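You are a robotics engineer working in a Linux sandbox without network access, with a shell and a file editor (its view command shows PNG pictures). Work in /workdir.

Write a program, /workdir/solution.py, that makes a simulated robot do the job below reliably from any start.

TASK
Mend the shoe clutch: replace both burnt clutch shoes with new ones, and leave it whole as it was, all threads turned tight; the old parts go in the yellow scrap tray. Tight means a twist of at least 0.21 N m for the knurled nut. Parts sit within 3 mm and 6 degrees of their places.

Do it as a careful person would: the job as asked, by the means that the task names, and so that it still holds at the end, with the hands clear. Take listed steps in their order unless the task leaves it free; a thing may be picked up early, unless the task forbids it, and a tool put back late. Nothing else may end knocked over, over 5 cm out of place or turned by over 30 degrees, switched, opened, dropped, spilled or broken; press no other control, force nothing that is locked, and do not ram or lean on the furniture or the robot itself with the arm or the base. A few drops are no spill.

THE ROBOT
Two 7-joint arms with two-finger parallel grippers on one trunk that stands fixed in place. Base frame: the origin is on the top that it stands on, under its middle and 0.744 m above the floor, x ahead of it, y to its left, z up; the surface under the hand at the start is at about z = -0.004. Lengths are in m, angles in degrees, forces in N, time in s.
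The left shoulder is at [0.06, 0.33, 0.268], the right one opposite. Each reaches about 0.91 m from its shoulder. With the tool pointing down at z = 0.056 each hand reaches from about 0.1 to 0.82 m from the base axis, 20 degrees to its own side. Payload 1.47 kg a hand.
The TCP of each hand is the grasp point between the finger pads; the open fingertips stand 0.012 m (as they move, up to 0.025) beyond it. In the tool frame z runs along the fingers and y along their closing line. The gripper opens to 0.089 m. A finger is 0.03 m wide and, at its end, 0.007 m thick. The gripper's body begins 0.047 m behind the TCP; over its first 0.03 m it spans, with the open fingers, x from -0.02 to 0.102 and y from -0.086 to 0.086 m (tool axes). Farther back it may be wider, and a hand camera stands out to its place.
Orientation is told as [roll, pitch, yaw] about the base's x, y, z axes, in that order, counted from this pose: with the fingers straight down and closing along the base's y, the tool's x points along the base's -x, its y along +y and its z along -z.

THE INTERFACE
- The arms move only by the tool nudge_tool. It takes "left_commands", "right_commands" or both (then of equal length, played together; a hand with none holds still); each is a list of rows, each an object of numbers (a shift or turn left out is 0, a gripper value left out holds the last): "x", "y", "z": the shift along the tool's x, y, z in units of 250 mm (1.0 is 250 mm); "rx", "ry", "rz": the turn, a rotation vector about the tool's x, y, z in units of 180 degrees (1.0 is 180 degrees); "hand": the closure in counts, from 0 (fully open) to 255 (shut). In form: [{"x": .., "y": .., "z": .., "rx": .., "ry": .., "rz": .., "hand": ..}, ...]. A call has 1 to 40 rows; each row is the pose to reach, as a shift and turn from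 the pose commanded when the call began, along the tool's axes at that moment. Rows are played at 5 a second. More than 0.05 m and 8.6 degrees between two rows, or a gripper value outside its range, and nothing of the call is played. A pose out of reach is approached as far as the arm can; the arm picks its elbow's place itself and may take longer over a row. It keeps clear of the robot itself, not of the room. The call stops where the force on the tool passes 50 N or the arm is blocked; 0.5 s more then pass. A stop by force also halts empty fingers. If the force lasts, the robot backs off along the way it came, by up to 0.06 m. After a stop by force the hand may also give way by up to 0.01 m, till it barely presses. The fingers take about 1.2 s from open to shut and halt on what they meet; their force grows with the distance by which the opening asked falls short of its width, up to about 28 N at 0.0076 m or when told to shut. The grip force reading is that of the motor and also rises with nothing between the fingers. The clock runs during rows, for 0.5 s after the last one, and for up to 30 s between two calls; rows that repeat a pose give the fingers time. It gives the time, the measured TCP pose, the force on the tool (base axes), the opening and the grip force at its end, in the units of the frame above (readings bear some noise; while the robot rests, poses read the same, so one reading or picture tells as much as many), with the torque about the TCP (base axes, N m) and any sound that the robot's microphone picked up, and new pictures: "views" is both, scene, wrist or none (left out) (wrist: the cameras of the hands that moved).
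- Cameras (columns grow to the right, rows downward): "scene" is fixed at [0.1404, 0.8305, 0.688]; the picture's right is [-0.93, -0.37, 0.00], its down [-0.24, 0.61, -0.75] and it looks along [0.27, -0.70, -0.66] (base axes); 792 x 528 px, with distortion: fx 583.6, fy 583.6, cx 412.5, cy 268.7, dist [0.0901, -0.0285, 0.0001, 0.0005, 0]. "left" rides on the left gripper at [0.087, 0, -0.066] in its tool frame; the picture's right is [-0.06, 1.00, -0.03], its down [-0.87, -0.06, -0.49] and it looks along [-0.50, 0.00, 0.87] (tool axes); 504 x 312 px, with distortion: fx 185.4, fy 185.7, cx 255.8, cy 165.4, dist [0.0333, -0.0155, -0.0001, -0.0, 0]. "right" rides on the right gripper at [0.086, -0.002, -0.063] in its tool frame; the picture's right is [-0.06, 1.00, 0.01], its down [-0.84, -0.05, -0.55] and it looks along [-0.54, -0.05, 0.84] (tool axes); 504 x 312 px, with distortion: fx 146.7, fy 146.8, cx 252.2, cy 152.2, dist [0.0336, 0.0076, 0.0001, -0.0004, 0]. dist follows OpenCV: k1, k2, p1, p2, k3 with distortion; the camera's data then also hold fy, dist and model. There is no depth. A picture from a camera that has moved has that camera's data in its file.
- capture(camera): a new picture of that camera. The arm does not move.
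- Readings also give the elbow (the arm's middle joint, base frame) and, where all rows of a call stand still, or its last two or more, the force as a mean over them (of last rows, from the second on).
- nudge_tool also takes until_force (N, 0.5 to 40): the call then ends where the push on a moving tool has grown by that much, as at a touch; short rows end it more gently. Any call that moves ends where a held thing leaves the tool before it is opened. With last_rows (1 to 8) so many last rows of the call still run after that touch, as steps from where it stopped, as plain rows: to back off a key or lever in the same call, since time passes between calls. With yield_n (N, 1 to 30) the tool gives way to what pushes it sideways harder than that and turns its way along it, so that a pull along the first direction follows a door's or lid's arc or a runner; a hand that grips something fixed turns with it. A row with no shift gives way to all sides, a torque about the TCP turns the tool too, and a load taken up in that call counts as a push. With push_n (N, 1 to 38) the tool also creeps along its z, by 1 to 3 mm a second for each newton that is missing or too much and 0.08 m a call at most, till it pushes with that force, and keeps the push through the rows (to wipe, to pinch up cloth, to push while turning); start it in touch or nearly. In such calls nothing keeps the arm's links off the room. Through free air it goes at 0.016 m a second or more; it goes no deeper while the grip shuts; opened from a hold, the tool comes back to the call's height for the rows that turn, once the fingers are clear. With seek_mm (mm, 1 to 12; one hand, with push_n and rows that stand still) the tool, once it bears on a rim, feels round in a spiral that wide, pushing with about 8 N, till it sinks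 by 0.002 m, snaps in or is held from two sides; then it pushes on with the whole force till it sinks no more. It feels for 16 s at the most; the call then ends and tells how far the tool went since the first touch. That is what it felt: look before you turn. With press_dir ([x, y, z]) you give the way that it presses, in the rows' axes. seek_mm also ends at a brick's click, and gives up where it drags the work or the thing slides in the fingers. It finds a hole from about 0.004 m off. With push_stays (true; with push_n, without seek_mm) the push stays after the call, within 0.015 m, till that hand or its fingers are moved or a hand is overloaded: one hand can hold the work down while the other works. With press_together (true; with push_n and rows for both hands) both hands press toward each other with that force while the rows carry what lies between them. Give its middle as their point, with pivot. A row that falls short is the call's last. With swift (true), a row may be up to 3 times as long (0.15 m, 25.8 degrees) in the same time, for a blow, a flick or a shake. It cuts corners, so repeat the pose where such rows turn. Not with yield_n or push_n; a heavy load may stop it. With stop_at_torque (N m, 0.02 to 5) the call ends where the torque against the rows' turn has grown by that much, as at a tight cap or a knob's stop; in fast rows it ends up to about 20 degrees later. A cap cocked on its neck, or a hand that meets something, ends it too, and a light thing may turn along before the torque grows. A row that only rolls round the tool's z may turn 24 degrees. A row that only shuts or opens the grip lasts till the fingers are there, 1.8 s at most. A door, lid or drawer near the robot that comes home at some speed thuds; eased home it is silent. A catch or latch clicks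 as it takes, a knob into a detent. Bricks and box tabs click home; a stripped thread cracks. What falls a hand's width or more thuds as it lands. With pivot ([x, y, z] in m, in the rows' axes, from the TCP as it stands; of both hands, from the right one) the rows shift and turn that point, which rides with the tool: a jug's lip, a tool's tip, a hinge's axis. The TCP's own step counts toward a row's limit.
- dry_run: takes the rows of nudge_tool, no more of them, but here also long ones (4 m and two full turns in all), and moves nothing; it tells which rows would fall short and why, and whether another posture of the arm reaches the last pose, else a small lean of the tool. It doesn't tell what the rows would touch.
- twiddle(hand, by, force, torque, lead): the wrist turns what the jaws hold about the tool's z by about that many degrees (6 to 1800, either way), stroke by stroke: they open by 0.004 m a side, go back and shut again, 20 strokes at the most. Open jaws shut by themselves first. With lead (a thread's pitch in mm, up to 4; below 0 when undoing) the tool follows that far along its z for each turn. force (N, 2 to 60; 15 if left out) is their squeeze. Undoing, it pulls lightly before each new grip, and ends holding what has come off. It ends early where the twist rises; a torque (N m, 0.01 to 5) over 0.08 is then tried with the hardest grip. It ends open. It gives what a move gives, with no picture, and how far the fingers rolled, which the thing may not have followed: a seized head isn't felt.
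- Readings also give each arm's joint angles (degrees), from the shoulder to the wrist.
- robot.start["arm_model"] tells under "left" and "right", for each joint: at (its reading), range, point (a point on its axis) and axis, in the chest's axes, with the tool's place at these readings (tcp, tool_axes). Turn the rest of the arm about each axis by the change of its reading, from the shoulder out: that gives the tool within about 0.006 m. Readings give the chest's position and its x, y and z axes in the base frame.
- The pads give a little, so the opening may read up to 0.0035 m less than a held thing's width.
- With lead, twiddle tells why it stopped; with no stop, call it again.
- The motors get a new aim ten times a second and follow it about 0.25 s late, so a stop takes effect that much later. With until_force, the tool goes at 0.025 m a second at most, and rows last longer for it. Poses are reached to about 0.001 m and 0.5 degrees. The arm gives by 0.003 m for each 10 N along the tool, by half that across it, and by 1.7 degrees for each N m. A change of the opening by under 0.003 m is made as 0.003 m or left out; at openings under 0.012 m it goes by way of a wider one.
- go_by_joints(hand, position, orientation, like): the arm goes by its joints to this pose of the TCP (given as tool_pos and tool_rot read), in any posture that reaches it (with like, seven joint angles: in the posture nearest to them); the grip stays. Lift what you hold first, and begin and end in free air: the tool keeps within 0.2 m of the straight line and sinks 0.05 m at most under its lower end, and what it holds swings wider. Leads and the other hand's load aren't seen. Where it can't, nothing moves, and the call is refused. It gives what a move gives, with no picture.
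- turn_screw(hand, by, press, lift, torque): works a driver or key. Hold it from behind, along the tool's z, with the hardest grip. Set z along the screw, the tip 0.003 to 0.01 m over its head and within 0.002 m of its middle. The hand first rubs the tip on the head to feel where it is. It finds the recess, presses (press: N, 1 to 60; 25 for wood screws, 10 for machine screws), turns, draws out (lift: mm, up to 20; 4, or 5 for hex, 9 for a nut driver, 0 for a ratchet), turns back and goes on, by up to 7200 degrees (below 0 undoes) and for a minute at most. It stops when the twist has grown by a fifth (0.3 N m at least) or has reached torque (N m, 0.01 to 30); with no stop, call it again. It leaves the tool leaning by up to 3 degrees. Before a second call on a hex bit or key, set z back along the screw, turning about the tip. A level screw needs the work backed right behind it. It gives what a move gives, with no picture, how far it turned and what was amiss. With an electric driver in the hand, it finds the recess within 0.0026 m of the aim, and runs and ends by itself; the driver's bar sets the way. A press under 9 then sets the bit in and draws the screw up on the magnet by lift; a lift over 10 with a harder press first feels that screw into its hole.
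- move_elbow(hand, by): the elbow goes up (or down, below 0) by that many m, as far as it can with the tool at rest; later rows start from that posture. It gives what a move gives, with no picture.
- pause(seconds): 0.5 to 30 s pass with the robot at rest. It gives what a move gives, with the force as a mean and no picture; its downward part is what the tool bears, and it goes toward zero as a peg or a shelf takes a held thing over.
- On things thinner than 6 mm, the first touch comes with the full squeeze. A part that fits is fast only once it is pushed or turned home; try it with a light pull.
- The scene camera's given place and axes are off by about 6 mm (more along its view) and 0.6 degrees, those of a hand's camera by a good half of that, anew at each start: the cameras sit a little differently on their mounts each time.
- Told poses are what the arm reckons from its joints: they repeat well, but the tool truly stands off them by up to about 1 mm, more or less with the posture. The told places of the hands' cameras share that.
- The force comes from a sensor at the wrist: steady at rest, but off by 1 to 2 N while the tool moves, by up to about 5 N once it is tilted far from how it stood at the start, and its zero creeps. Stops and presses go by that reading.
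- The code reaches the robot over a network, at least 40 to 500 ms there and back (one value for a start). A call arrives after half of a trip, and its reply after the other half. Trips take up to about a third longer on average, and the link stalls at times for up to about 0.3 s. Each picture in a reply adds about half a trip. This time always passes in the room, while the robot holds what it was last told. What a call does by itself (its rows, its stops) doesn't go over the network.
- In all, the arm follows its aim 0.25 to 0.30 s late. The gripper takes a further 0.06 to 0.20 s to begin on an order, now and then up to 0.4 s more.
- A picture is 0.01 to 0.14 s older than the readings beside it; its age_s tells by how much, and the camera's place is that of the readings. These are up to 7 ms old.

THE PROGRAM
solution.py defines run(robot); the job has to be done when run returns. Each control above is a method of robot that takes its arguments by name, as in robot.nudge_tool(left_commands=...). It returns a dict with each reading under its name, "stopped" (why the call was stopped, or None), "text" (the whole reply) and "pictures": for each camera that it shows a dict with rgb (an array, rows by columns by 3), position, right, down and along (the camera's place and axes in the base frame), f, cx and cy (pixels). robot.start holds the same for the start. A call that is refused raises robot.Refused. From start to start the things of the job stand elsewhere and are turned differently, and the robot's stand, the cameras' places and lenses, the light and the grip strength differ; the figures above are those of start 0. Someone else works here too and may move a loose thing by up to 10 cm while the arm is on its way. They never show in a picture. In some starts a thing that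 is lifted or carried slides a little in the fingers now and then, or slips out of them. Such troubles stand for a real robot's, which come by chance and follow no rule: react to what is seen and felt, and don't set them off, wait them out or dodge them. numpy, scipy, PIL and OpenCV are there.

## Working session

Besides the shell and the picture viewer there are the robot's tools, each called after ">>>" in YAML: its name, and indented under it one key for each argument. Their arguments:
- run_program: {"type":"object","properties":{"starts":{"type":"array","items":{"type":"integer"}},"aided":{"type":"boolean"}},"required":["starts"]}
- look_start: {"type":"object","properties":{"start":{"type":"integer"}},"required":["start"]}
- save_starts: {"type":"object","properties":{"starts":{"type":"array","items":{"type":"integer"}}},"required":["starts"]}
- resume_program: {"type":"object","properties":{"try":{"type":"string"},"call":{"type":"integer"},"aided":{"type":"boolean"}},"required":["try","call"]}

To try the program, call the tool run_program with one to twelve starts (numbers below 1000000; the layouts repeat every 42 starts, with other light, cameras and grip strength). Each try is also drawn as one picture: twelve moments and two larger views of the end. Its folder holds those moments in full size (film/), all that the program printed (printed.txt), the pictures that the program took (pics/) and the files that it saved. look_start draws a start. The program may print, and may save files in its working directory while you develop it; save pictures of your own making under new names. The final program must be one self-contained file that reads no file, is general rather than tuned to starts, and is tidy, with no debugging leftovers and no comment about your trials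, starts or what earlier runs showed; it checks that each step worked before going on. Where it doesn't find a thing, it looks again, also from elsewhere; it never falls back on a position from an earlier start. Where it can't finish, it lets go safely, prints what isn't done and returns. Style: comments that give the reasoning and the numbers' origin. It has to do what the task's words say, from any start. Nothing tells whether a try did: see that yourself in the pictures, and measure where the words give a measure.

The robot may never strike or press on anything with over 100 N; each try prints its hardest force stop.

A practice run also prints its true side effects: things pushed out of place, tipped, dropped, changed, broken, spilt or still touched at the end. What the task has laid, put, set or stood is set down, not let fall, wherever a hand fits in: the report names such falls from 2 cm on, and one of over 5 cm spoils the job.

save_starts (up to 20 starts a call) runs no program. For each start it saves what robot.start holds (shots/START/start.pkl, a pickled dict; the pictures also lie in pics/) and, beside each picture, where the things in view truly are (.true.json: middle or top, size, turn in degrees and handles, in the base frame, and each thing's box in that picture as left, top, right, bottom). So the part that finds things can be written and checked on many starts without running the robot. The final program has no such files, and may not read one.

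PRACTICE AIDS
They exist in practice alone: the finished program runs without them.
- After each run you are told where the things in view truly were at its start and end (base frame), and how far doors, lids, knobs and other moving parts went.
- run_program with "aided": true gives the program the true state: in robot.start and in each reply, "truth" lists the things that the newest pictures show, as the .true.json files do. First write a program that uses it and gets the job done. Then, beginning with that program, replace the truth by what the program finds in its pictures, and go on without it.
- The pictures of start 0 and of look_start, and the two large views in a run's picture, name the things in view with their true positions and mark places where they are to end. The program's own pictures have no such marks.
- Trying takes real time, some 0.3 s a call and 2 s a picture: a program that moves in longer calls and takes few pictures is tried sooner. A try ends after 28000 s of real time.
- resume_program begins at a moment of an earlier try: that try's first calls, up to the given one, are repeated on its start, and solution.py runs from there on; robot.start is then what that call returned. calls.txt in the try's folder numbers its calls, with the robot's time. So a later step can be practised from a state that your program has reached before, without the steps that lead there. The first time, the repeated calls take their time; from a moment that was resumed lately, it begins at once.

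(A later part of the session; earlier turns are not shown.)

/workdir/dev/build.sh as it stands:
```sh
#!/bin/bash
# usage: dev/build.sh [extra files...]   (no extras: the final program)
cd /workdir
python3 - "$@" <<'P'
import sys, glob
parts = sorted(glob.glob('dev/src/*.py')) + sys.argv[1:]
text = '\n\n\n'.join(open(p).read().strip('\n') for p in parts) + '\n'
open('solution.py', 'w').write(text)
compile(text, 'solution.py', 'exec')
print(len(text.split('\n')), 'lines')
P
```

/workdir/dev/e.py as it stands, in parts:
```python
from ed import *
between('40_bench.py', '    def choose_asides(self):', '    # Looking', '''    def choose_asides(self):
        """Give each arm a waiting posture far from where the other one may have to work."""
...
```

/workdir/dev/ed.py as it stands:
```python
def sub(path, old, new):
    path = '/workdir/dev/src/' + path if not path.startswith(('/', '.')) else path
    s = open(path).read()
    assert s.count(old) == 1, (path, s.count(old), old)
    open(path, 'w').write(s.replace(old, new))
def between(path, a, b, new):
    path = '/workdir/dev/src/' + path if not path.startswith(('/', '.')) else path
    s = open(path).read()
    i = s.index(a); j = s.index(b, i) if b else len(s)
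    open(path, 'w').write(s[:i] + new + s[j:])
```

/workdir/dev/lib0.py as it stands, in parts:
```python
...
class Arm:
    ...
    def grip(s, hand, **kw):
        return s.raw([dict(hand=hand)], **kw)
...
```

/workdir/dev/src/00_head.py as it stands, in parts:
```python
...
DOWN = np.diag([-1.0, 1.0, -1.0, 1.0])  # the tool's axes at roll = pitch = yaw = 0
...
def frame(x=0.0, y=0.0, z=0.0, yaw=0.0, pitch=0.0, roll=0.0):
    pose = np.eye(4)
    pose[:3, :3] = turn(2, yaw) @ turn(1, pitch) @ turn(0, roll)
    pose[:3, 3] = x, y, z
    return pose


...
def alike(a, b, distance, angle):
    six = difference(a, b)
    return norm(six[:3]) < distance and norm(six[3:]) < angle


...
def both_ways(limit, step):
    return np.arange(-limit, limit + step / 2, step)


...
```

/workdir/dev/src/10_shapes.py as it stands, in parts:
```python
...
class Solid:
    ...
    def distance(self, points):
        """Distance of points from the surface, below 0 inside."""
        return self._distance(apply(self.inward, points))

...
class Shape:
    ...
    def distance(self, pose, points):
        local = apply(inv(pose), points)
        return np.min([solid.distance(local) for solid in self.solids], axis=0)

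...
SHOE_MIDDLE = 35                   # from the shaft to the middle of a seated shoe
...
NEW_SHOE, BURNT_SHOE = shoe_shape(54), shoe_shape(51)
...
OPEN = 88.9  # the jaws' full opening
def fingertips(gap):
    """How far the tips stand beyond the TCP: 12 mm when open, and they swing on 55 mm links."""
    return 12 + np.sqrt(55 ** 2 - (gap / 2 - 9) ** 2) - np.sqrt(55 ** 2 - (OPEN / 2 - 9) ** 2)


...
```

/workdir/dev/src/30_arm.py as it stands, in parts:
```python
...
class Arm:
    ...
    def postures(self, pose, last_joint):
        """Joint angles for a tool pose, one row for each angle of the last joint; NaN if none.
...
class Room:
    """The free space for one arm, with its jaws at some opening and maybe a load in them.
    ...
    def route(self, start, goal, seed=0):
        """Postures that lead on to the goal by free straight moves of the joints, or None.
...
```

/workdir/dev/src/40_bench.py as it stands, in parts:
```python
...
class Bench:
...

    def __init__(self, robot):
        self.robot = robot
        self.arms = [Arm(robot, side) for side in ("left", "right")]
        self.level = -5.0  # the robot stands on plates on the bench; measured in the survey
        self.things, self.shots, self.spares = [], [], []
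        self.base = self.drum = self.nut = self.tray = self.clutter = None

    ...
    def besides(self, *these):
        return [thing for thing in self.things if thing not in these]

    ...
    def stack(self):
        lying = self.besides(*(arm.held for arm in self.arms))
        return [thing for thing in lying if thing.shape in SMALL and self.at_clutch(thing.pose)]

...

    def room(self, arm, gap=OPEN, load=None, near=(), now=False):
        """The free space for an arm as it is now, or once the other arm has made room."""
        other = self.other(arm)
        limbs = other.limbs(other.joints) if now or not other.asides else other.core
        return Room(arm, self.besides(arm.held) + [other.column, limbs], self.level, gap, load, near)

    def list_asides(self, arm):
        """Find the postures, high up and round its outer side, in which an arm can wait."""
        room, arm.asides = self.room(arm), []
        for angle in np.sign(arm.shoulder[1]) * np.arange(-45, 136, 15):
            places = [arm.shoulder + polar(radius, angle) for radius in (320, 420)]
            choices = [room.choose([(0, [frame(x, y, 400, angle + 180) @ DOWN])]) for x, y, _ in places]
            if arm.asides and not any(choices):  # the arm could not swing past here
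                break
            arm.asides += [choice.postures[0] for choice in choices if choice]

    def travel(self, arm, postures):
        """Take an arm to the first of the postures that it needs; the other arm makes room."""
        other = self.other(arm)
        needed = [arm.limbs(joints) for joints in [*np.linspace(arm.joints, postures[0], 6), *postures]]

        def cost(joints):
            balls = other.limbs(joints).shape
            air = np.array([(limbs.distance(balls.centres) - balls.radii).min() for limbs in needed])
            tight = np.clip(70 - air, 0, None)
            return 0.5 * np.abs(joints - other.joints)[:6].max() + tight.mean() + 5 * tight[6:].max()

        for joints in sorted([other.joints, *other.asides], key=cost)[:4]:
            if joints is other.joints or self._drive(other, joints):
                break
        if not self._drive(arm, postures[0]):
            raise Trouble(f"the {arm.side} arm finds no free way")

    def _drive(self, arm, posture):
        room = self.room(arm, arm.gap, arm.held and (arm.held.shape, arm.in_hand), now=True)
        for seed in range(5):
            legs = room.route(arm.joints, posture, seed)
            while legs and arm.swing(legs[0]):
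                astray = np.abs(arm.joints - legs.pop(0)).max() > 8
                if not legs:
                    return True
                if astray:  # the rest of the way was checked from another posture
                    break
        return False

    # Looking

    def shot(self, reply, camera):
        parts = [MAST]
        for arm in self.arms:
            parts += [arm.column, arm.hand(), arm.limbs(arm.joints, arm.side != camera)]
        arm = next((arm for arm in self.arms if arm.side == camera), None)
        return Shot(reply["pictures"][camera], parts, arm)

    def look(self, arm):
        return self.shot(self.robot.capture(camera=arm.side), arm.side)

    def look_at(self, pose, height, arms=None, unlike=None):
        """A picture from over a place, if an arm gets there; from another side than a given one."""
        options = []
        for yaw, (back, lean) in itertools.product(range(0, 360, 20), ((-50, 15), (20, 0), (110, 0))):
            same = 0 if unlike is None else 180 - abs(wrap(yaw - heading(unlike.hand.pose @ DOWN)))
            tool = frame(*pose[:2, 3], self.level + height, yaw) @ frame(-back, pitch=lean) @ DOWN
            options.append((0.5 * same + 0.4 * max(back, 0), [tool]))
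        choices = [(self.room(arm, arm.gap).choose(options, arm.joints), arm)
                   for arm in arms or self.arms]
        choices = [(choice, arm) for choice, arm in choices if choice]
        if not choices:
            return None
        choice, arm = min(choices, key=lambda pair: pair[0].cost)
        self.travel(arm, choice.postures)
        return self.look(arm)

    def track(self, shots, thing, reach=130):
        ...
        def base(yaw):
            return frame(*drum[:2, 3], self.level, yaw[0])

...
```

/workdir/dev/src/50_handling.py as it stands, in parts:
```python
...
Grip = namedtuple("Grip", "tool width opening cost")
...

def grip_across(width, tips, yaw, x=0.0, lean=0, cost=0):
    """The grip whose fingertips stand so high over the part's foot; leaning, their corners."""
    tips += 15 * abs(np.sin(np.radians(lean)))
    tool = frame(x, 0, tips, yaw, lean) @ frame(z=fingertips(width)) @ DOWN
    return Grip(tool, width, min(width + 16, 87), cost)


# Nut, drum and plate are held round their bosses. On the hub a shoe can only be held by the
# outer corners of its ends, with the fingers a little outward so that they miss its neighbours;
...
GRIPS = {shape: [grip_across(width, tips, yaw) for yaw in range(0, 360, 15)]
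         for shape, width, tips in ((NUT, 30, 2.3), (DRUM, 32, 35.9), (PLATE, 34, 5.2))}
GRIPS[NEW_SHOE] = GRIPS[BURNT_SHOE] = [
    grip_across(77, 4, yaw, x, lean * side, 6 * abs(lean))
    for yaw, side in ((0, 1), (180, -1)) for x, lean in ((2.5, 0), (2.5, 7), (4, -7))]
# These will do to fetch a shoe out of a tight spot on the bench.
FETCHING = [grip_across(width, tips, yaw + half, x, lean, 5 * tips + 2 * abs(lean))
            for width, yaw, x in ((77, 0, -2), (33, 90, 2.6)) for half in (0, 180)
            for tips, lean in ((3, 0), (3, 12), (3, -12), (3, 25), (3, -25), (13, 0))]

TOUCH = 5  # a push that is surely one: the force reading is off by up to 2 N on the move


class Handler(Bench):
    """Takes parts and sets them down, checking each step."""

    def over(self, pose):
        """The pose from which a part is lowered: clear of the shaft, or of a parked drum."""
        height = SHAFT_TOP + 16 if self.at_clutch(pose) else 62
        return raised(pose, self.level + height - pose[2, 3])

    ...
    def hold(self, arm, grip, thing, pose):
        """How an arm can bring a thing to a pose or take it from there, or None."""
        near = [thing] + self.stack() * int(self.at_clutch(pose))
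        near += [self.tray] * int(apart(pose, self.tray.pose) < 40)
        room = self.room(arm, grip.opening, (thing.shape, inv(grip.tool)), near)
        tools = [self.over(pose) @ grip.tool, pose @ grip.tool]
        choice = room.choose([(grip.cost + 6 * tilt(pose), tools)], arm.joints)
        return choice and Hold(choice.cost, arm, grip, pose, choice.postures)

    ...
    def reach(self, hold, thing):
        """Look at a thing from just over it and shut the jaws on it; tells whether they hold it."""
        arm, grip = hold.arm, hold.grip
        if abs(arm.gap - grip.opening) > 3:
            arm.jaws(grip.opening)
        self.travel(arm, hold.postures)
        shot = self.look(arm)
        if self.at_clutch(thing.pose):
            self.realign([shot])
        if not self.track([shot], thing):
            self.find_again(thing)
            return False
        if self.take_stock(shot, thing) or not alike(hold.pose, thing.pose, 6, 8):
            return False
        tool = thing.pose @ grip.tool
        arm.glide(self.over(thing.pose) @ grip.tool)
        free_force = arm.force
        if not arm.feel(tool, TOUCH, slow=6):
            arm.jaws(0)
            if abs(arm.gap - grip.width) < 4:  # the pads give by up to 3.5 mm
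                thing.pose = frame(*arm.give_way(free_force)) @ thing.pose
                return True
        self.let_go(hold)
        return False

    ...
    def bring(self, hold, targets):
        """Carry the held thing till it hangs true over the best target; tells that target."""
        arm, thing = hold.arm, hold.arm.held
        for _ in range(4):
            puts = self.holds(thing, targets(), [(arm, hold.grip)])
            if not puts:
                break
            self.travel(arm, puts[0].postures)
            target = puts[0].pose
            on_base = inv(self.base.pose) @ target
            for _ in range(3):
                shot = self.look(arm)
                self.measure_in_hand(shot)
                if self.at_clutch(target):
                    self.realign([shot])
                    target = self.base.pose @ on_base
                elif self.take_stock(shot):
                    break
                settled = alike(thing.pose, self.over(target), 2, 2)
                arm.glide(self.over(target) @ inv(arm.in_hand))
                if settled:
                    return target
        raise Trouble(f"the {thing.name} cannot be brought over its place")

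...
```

```bash
cd /workdir/dev && python3 - <<'E'
from ed import *
between('40_bench.py', '    def room(self, arm', '    def list_asides', '''    def room(self, arm, gap=OPEN, load=None, near=(), other_at=None):
        """The free space for an arm, with the other one in a posture or making what room it can."""
        other = self.other(arm)
        if other_at is None:
            limbs = other.core if other.asides else other.limbs(other.joints)
        else:
            limbs = other.limbs(other_at)
        return Room(arm, self.besides(arm.held) + [other.column, limbs], self.level, gap, load, near)

''')
between('40_bench.py', '    def travel(self, arm', '    # Looking', '''    def travel(self, arm, postures):
        """Take an arm to the first of the postures that it needs; tells whether it got there.

        The other arm makes room first. If it cannot get past, this one draws back for it.
        """
        other, needed = self.other(arm), [arm.limbs(joints) for joints in postures]

        def cost(joints):
            balls = other.limbs(joints).shape
            air = min((limbs.distance(balls.centres) - balls.radii).min() for limbs in needed)
            swing = np.abs(joints - other.joints)[:6].max()
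            return 0.5 * swing + max(80 - air, 0) + 8 * max(25 - air, 0) if air > 0 else np.inf

        for aside in sorted([other.joints, *other.asides], key=cost)[:14]:
            if np.isinf(cost(aside)) or not self._route(arm, postures[0], aside):
                continue
            if aside is not other.joints and not self._drive(other, aside):
                self._drive(arm, min(arm.asides or [arm.joints], key=lambda joints: abs(joints[0])))
                if not self._drive(other, aside):
                    continue
            return self._drive(arm, postures[0])
        return False

    def _route(self, arm, posture, other_at, seed=0):
        room = self.room(arm, arm.gap, arm.held and (arm.held.shape, arm.in_hand), other_at=other_at)
        return room.route(arm.joints, posture, seed)

    def _drive(self, arm, posture):
        for seed in range(5):
            legs = self._route(arm, posture, self.other(arm).joints, seed)
            while legs and arm.swing(legs[0]):
                astray = np.abs(arm.joints - legs.pop(0)).max() > 8
                if not legs:
                    return True
                if astray:  # the rest of the way was checked from another posture
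                    break
            if legs is None and seed:
                break
        return False

''')
sub('40_bench.py', """        choices = [(choice, arm) for choice, arm in choices if choice]
        if not choices:
            return None
        choice, arm = min(choices, key=lambda pair: pair[0].cost)
        self.travel(arm, choice.postures)
        return self.look(arm)
""", """        for choice, arm in sorted(filter(all, choices), key=lambda pair: pair[0].cost):
            if self.travel(arm, choice.postures):
                return self.look(arm)
        return None
""")
between('50_handling.py', 'GRIPS[NEW_SHOE] = GRIPS', 'TOUCH = 5', '''GRIPS[NEW_SHOE] = GRIPS[BURNT_SHOE] = [
    grip_across(77, tips, yaw, x, lean * side, cost) for yaw, side in ((0, 1), (180, -1))
    for tips, x, lean, cost in ((4, 2.5, 0, 0), (3, 2.5, 7, 30), (4, 4, -7, 40),
                                (2.5, 1, 16, 70), (2.5, 0, 27, 100))]
# These will do to fetch a shoe out of a tight spot on the bench: by its ends or anywhere across
# its ring, leaning, or so shallow that the tips stay over the clutch's base.
FETCHING = [grip_across(width, tips, yaw + half, x, lean, 5 * tips + 2 * abs(lean) + abs(along), along)
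            for width, yaw, x, along in ((77, 0, -2, 0), (33, 90, 2.6, 0), (33, 90, 2.6, 16),
                                         (33, 90, 2.6, -16))
            for half in (0, 180) for tips, leans in ((3, both_ways(24, 8)), (13, (-5, 0, 5)))
            for lean in leans]

''')
between('50_handling.py', 'def grip_across', '# Nut, drum', '''def grip_across(width, tips, yaw, x=0.0, lean=0, cost=0, along=0):
    """The grip whose fingertips stand so high over the part's foot; leaning, their corners.

    along moves it round a shoe's ring by that angle.
    """
    tips += 15 * abs(np.sin(np.radians(lean)))
    tool = frame(SHOE_MIDDLE + x, 0, tips, yaw, lean) @ frame(z=fingertips(width)) @ DOWN
    return Grip(frame(-SHOE_MIDDLE, yaw=along) @ tool, width, min(width + 12, 86), cost)


''')
sub('50_handling.py', """        self.travel(arm, hold.postures)
        shot = self.look(arm)
""", """        if not self.travel(arm, hold.postures):
            self.barred.append(hold)
            return False
        shot = self.look(arm)
""")
sub('50_handling.py', """            self.travel(arm, puts[0].postures)
""", """            if not self.travel(arm, puts[0].postures):
                self.barred.append(puts[0])
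                continue
""")
sub('50_handling.py', """        near = [thing] + self.stack()""", """        if norm(pose[:3, 3] - arm.shoulder) > 900 or any(
                old.arm is arm and alike(old.pose @ old.grip.tool, pose @ grip.tool, 50, 60)
                for old in self.barred):
            return None
        near = [thing] + self.stack()""")
sub('50_handling.py', """    def over(self, pose):""", """    def __init__(self, robot):
        super().__init__(robot)
        self.barred = []  # holds to which no free way was found

    def over(self, pose):""")
E
python3 t.py 4 8 13 22 23 56 > /tmp/o1 & python3 t.py 11 17 25 33 > /tmp/o2; python3 -m cProfile -s cumtime t.py 37 | head -40 | cut -c1-150; wait; cat /tmp/o1 /tmp/o2 | sort -n
```

```text
37 nR8N-175 >p dR9>p sR30>p bL80>T bL145>T nR19>C nR23>C sR5>C dR11>C nR8>C nR8N175  | 63 calls 3298 deg 14s
         8088018 function calls (8069612 primitive calls) in 14.846 seconds

   Ordered by: cumulative time

   ncalls  tottime  percall  cumtime  percall filename:lineno(function)
    421/1    0.002    0.000   14.848   14.848 {built-in method builtins.exec}
        1    0.000    0.000   14.848   14.848 t.py:1(<module>)
        9    0.000    0.000   12.875    1.431 50_handling.py:120(move)
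       10    0.000    0.000   10.448    1.045 50_handling.py:247(put)
       10    0.000    0.000   10.409    1.041 50_handling.py:207(bring)
       29    0.000    0.000   10.293    0.355 40_bench.py:58(travel)
       81    0.001    0.000   10.154    0.125 40_bench.py:81(_route)
       81    0.169    0.002   10.141    0.125 30_arm.py:300(route)
    89678    0.033    0.000   10.114    0.000 10_shapes.py:232(distance)
    84156    0.176    0.000    9.388    0.000 10_shapes.py:98(distance)
       50    0.000    0.000    9.331    0.187 40_bench.py:85(_drive)
     2117    0.019    0.000    8.619    0.004 30_arm.py:287(spare)
     3490    0.199    0.000    8.173    0.002 30_arm.py:232(around_hand)
     2331    0.033    0.000    7.882    0.003 30_arm.py:292(_passable)
   183567    0.150    0.000    7.246    0.000 10_shapes.py:27(distance)
        2    0.000    0.000    5.558    2.779 60_job.py:131(park)
        2    0.000    0.000    5.324    2.662 60_job.py:135(put_back)
   183567    5.218    0.000    5.308    0.000 10_shapes.py:13(_distance)
        1    0.000    0.000    4.990    4.990 60_job.py:202(<lambda>)
        1    0.000    0.000    4.838    4.838 60_job.py:206(<lambda>)
8919/7460    0.008    0.000    3.770    0.001 {built-in method builtins.sorted}
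     1525    0.017    0.000    3.674    0.002 50_handling.py:53(hold)
      123    0.000    0.000    3.668    0.030 50_handling.py:66(holds)
     1645    0.003    0.000    3.666    0.002 50_handling.py:68(<genexpr>)
     1361    0.051    0.000    3.628    0.003 30_arm.py:255(choose)
     2964    0.101    0.000    2.854    0.001 30_arm.py:243(around_arm)
   273392    2.384    0.000    2.664    0.000 00_head.py:76(apply)
        9    0.000    0.000    2.242    0.249 50_handling.py:90(plan)
     8748    0.485    0.000    0.956    0.000 30_arm.py:116(skeleton)
        1    0.000    0.000    0.895    0.895 60_job.py:179(scrap_burnt_shoes)
       63    0.002    0.000    0.893    0.014 __init__.py:1(<module>)
     2781    0.397    0.000    0.830    0.000 30_arm.py:80(postures)
        1    0.000    0.000    0.769    0.769 t.py:15(do_up_nut)
     1808    0.112    0.000    0.759    0.000 _validation.py:12(validate_graph)
4 nR5N-175 >p dR10>p sR30>p bL76>T bL218>T nR29>C nL196>C sR4>C dR10>C nR13>C nR26N175  | 62 calls 3813 deg 9s
8 nR29N-175 >p dR10>p sR31>p bL42>T bL24>T nR157>C  !!fit the new shoes: no hand has room to move the new shoe | 33 calls 2307 deg 7s
11 nR11N-175 >p dR10>p sR31>p bL20>T bL21>T nR21>C nL70>C sL4>C dR11>C nR14>C nR24N175  | 46 calls 2795 deg 8s
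13 nR31N-175 >p dR9>p sR29>p bR19>T bR26>T nR17>C nL76>p nL22>C sL7>C dR23>C nR7>C nR15N175  | 51 calls 3225 deg 12s
17 nR8N-175 >p dR10>p sR28>p bL67>T bL140>T nR19>C nR62>p nR21>C sR3>C dR13>C nR8>C nR30N175  | 65 calls 3032 deg 29s
22 nL8N-175 >p dL9>p sR28>p bL24>T bL25>T nL80>p nL15>C nR28 !!fit the new shoes: the new shoe cannot be brought over its place | 33 calls 1968 deg 21s
23 nR12N-175 >p dR11>p sR30>p bL129>T bL126>T nL165>C nR78>C sR6>C dR30>C nR8>C nR19N175  | 50 calls 3302 deg 10s
25 nR12N-175 >p dR10>p sR30>p bL30>T bL19>T nR90>p nR21>C nL17>C sR7>C dR10>C nR7>C nR19N175  | 56 calls 3064 deg 11s
33 nR9N-175 >p dR21dR28>p sR36>p bL124>T bL195>T nR28>C nL126>C sR9>C dR10>C nR9>C nR30N175  | 79 calls 4719 deg 37s
56 nR12N-175 >p dR8>p sR28>p bL104>T bL132>T nR20>C nR22>C sR5>C dR9>C nR5>C nR30N175  | 56 calls 3395 deg 8s
```

```bash
cd /workdir; dev/build.sh dev/rec.py
```

```text
1832 lines
```

>>> run_program:
  starts: [1]
  aided: true

```text
start 1: the program ran to its end; ended at 240 s after 93 calls; force stops 0; side effects: sc drum is still touched; picture: runs/021_start1/film.png
truly, at the start (base frame, m): side plate middle [0.279, 0.164, 0.057], turned -146.0 degrees; clutch drum middle [0.28, 0.164, 0.055], turned -146.0 degrees; relined clutch shoe middle [0.188, 0.063, 0.006], turned 48.0 degrees; relined clutch shoe middle [0.165, -0.001, 0.006], turned 54.0 degrees; relined clutch shoe middle [0.26, 0.193, 0.04], turned 124.0 degrees; knurled nut middle [0.28, 0.164, 0.086], turned -146.0 degrees; yellow scrap tray top [0.506, 0.355, 0.0], turned -135.0 degrees; leaflet middle [0.466, -0.033, 0.129], turned -150.0 degrees; yellow scrap tray middle [0.506, 0.355, 0.01], turned -135.0 degrees
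truly, at the end (base frame, m): side plate middle [0.279, 0.164, 0.057], turned -146.0 degrees; clutch drum middle [0.356, 0.408, 0.14], turned -121.0 degrees; relined clutch shoe middle [0.188, 0.063, 0.006], turned 48.0 degrees; relined clutch shoe middle [0.165, -0.001, 0.006], turned 54.0 degrees; relined clutch shoe middle [0.26, 0.193, 0.04], turned 124.0 degrees; knurled nut middle [0.348, 0.283, 0.003], turned -40.0 degrees; burnt clutch shoe middle [0.265, 0.134, 0.04], turned -116.0 degrees; burnt clutch shoe middle [0.313, 0.166, 0.04], turned 4.0 degrees; yellow scrap tray top [0.506, 0.355, 0.0], turned -135.0 degrees; yellow scrap tray middle [0.506, 0.355, 0.01], turned -135.0 degrees; leaflet middle [0.466, -0.033, 0.129], turned -150.0 degrees
Stopped: the drum cannot be brought over its place. Not done: take off the drum, find the side plate, take off the side plate, find the burnt shoes, lay the burnt shoes in the tray, fit the new shoes, put back the side plate, put back the drum, tighten the nut.
```

```bash
cd /workdir; cut -c1-190 runs/021_start1/notes.txt | sed 's/  */ /g' | awk 'NR<16 || NR>34'
```

```text
[1] t=1.1 play left 2 [ 0. 0.03 -15. 0. 0. 0. ] None {} -> z 375.30 gap 88.90 F [0. 0.1 0. ] T -0.01 j7 146.70 
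[3] t=3.1 play right 3 [ 0. 0.07 -38.4 0. 0. 0. ] None {} -> z 340.20 gap 88.90 F [-0.1 0.3 0. ] T 0.01 j7 -130.10 
[30] t=62.0 REACH nut left cost 9.55 [279.12 164.18 79.6 ]
[31] t=67.1 play left 3 [0. 0. 0. 0. 0. 0.] 42 {} -> z 146.80 gap 41.60 F [0.1 0.1 0. ] T 0.00 j7 -139.60 
[33] t=69.1 realign left [ 0.19 0.3 -0.23] -0.08 -> [279.31 164.47 -3.93]
[33] t=69.1 track nut True [-0.6 -0.17 0. 0. ] ev 0.68
[33] t=69.1 track new shoe False [-0. 0. 0. 0.] ev 0.13
[33] t=69.1 track new shoe False [-0. 0. 0. -0.] ev 0.00
[34] t=71.5 play left 2 [ 0.75 0.68 0.28 0.1 -0.1 0.28] None {} -> z 135.60 gap 41.60 F [0.1 0. 0.3] T 0.00 j7 -90.30 
[35] t=74.2 play left 9 [-0.11 -0.64 29.31 0.1 -0.1 -0.32] None {'until_force': 5} -> z 105.90 gap 41.60 F [0. 0. 0.2] T 0.00 j7 -89.60 
[36] t=76.2 play left 3 [0. 0. 0. 0. 0. 0.] 0 {} -> z 106.00 gap 29.70 F [ 1. -0.8 0.1] T -0.00 j7 -89.20 
[36] t=76.2 reached True nut left cost 9.55 [279.04 163.88 79.37]
[37] t=79.4 play left 12 [ 0. 0. -2.61 0. 0. -175. ] 0 {} -> z 107.00 gap 29.00 F [ 1.8 2.4 -1.5] T 0.02 j7 66.90 
[38] t=80.8 play left 2 [ 0.04 0.01 -6. -0. 0. -0. ] None {'until_force': 5} -> z 107.00 gap 29.00 F [-0.2 0. 0.4] T -0.02 j7 66.80 STOP
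[39] t=85.7 play left 14 [ 0. 0. 0.11 0. 0. 175. ] 0 {} -> z 106.80 gap 29.70 F [0.1 0.1 0.3] T -0.03 j7 -88.50 
[59] t=154.1 play left 2 [ 0.26 0.2 0. 0. -0. -0. ] None {} -> z 114.00 gap 30.10 F [-2.5 0.7 -5.3] T 0.03 j7 66.50 
[60] t=159.6 play left 14 [ 0. 0. 2.24 0. 0. 175. ] 0 {} -> z 113.50 gap 30.10 F [-1.6 1.3 0.2] T -0.02 j7 -88.60 
[61] t=162.8 play left 12 [ 0. 0. -2.61 0. 0. -175. ] 0 {} -> z 113.90 gap 30.10 F [-3.1 0.5 -8.1] T -0.01 j7 66.60 
[62] t=168.2 play left 14 [ 0. 0. 1.54 0. 0. 175. ] 0 {} -> z 114.70 gap 29.70 F [-1.4 1. 0.3] T -0.02 j7 -88.50 
[63] t=171.4 play left 12 [ 0. 0. -2.61 0. 0. -175. ] 0 {} -> z 115.40 gap 29.70 F [-3.7 1.3 -5.8] T -0.03 j7 66.70 
[64] t=177.2 play left 14 [ 0. 0. 2.43 0. 0. 175. ] 0 {} -> z 115.30 gap 29.00 F [-2.4 1.2 1.7] T -0.00 j7 -88.50 
[65] t=180.4 play left 12 [ 0. 0. -2.61 0. 0. -175. ] 0 {} -> z 115.90 gap 29.00 F [-2.9 0.7 -4.9] T -0.02 j7 66.60 
[66] t=186.2 play left 14 [ 0. 0. 2.32 0. 0. 175. ] 0 {} -> z 115.70 gap 29.70 F [-1.3 0.7 0.5] T -0.02 j7 -87.90 
[67] t=189.4 play left 12 [ 0. 0. -2.61 0. 0. -175. ] 0 {} -> z 118.10 gap 29.70 F [-0.2 0.3 -0.4] T -0.00 j7 66.60 
[68] t=190.6 play left 2 [ 0.02 0.01 -6. -0. 0. 0. ] None {'until_force': 5} -> z 123.80 gap 29.70 F [ 0. 0. -0.5] T 0.00 j7 66.60 
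[69] t=192.1 play left 3 [ 0.04 0.02 -11.42 -0. 0. 0. ] None {'until_force': 12} -> z 135.30 gap 29.70 F [ 0.2 0. -0.3] T 0.00 j7 66.60 
[71] t=193.9 in hand nut [-3.85 -0.08 4.5 0.15 2.42 -0.16] ev 0.65 gap 29.70
[71] t=193.9 track tray False [-0. 0. 0. 0.] ev 0.35
[72] t=196.5 play left 2 [ 3.7 -0.01 -4.06 -0.36 -2.42 0.06] None {} -> z 89.70 gap 29.70 F [ 0. -0.3 -0.3] T 0.00 j7 46.20 
[73] t=196.5 in hand nut [ 0.05 -0.06 0.49 0.07 0.28 0.28] ev 0.65 gap 29.70
[73] t=196.5 track tray False [-0. 0. 0. 0.] ev 0.17
[74] t=199.1 play left 2 [ 0.06 -0.47 -0.36 0.08 -0.31 -0.22] None {} -> z 89.60 gap 29.70 F [ 0.1 -0.2 -0.3] T 0.00 j7 46.20 
[74] t=199.1 BROUGHT [345.4 281.23 -3.93] -160.00
[75] t=204.0 play left 19 [ 3.13 0.23 65.71 0.08 -0.31 -0.22] None {'until_force': 5} -> z 26.10 gap 29.70 F [-0.3 0. 0.4] T -0.00 j7 43.90 STOP
[75] t=204.0 lower nut True [-0.56 -0.32 -1.73 0.04 0.13 -0.01]
[76] t=205.8 play left 3 [0. 0. 0. 0. 0. 0.] 42 {} -> z 26.00 gap 41.60 F [-0.1 0. 0.1] T -0.00 j7 42.70 
[77] t=209.0 play left 12 [ -3.2 0.52 -59.09 -0. 0. -0. ] None {'until_force': 10} -> z 84.90 gap 41.60 F [-0.1 -0.1 0.3] T 0.00 j7 45.60 
[78] t=209.0 track nut True [-2.8 -1.16 0. 0.01] ev 0.86
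[78] t=209.0 REACH drum left cost 9.41 [279.31 164.47 31.77]
[80] t=211.3 realign left [ 0.11 -0.24 0.1 ] -0.06 -> [279.42 164.23 -3.83]
[80] t=211.3 track drum True [-0.02 -0.01 0. 0.25] ev 0.86
[80] t=211.3 track nut True [ 0.08 -0.33 0. 0.01] ev 0.80
[80] t=211.3 track new shoe True [ 0.48 -0.58 0. 0.21] ev 0.88
[80] t=211.3 track new shoe True [ 0.47 -0.62 0. 0.05] ev 0.84
[81] t=213.1 play left 2 [ 0.14 0.67 0.3 -0.1 -0.4 -0.3 ] None {} -> z 168.60 gap 41.60 F [-0.1 0. 0.1] T 0.00 j7 25.40 
[82] t=217.7 play left 19 [ 0.64 -0.23 76.33 -0.1 0.3 -0.1 ] None {'until_force': 5} -> z 92.40 gap 41.60 F [-0.1 -0.2 0.4] T 0.00 j7 25.20 
[83] t=219.5 play left 3 [0. 0. 0. 0. 0. 0.] 0 {} -> z 92.50 gap 30.80 F [0. 0.2 0.3] T -0.00 j7 25.80 
[83] t=219.5 reached True drum left cost 9.41 [279.42 164.24 31.87]
[84] t=223.7 play left 16 [ 0. -0.13 -76.2 -0. 0. 0. ] None {'until_force': 12} -> z 168.90 gap 30.80 F [ 0.1 0. -4.2] T 0.00 j7 25.30 
[86] t=225.8 in hand drum [ 0.15 0.33 -0.22 0.06 -0.29 0.42] ev 0.74 gap 30.80
[86] t=225.8 track nut True [-0.18 0.23 0. 0.01] ev 0.83
[86] t=225.8 track tray True [-131.57 13.16 -0. -11.77] ev 0.47
[88] t=229.1 in hand drum [-0.57 0.13 0.37 0.03 -0.24 0.12] ev 0.72 gap 30.80
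[88] t=229.1 track nut True [-0.06 0.23 0. 0. ] ev 0.65
[88] t=229.1 track tray True [119.96 -4.75 0. -78.65] ev 0.48
[90] t=232.2 in hand drum [ 0.79 0.17 0.25 -0.2 0.12 0.02] ev 0.76 gap 30.80
[90] t=232.2 track nut True [ 0.28 -0.27 0. 0.01] ev 0.83
[90] t=232.2 track tray True [ -28.26 -116.67 0. 78.52] ev 0.45
[92] t=235.3 in hand drum [-0.59 -0.25 0.02 0.29 -0.06 0.03] ev 0.72 gap 30.80
[92] t=235.3 track nut True [-0.52 -0.31 0. 0. ] ev 0.64
[92] t=235.3 track tray True [120.17 -4.2 0. -78.57] ev 0.47
[93] t=240.0 play left 12 [ 0. 0. -57.8 0. 0. 0. ] None {'until_force': 10} -> z 176.70 gap 30.80 F [ 0.3 -0.2 -4.2] T 0.00 j7 -0.60 
[93] t=240.0 cpu 29 s
```

```bash
cd /workdir && wc -l dev/src/* && cat dev/build.sh
```

```text
  114 dev/src/00_head.py
  235 dev/src/10_shapes.py
  255 dev/src/20_vision.py
  338 dev/src/30_arm.py
  341 dev/src/40_bench.py
  259 dev/src/50_handling.py
  221 dev/src/60_job.py
 1763 total
#!/bin/bash
# usage: dev/build.sh [extra files...]   (no extras: the final program)
cd /workdir
python3 - "$@" <<'P'
import sys, glob
parts = sorted(glob.glob('dev/src/*.py')) + sys.argv[1:]
text = '\n\n\n'.join(open(p).read().strip('\n') for p in parts) + '\n'
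open('solution.py', 'w').write(text)
compile(text, 'solution.py', 'exec')
print(len(text.split('\n')), 'lines')
P
```

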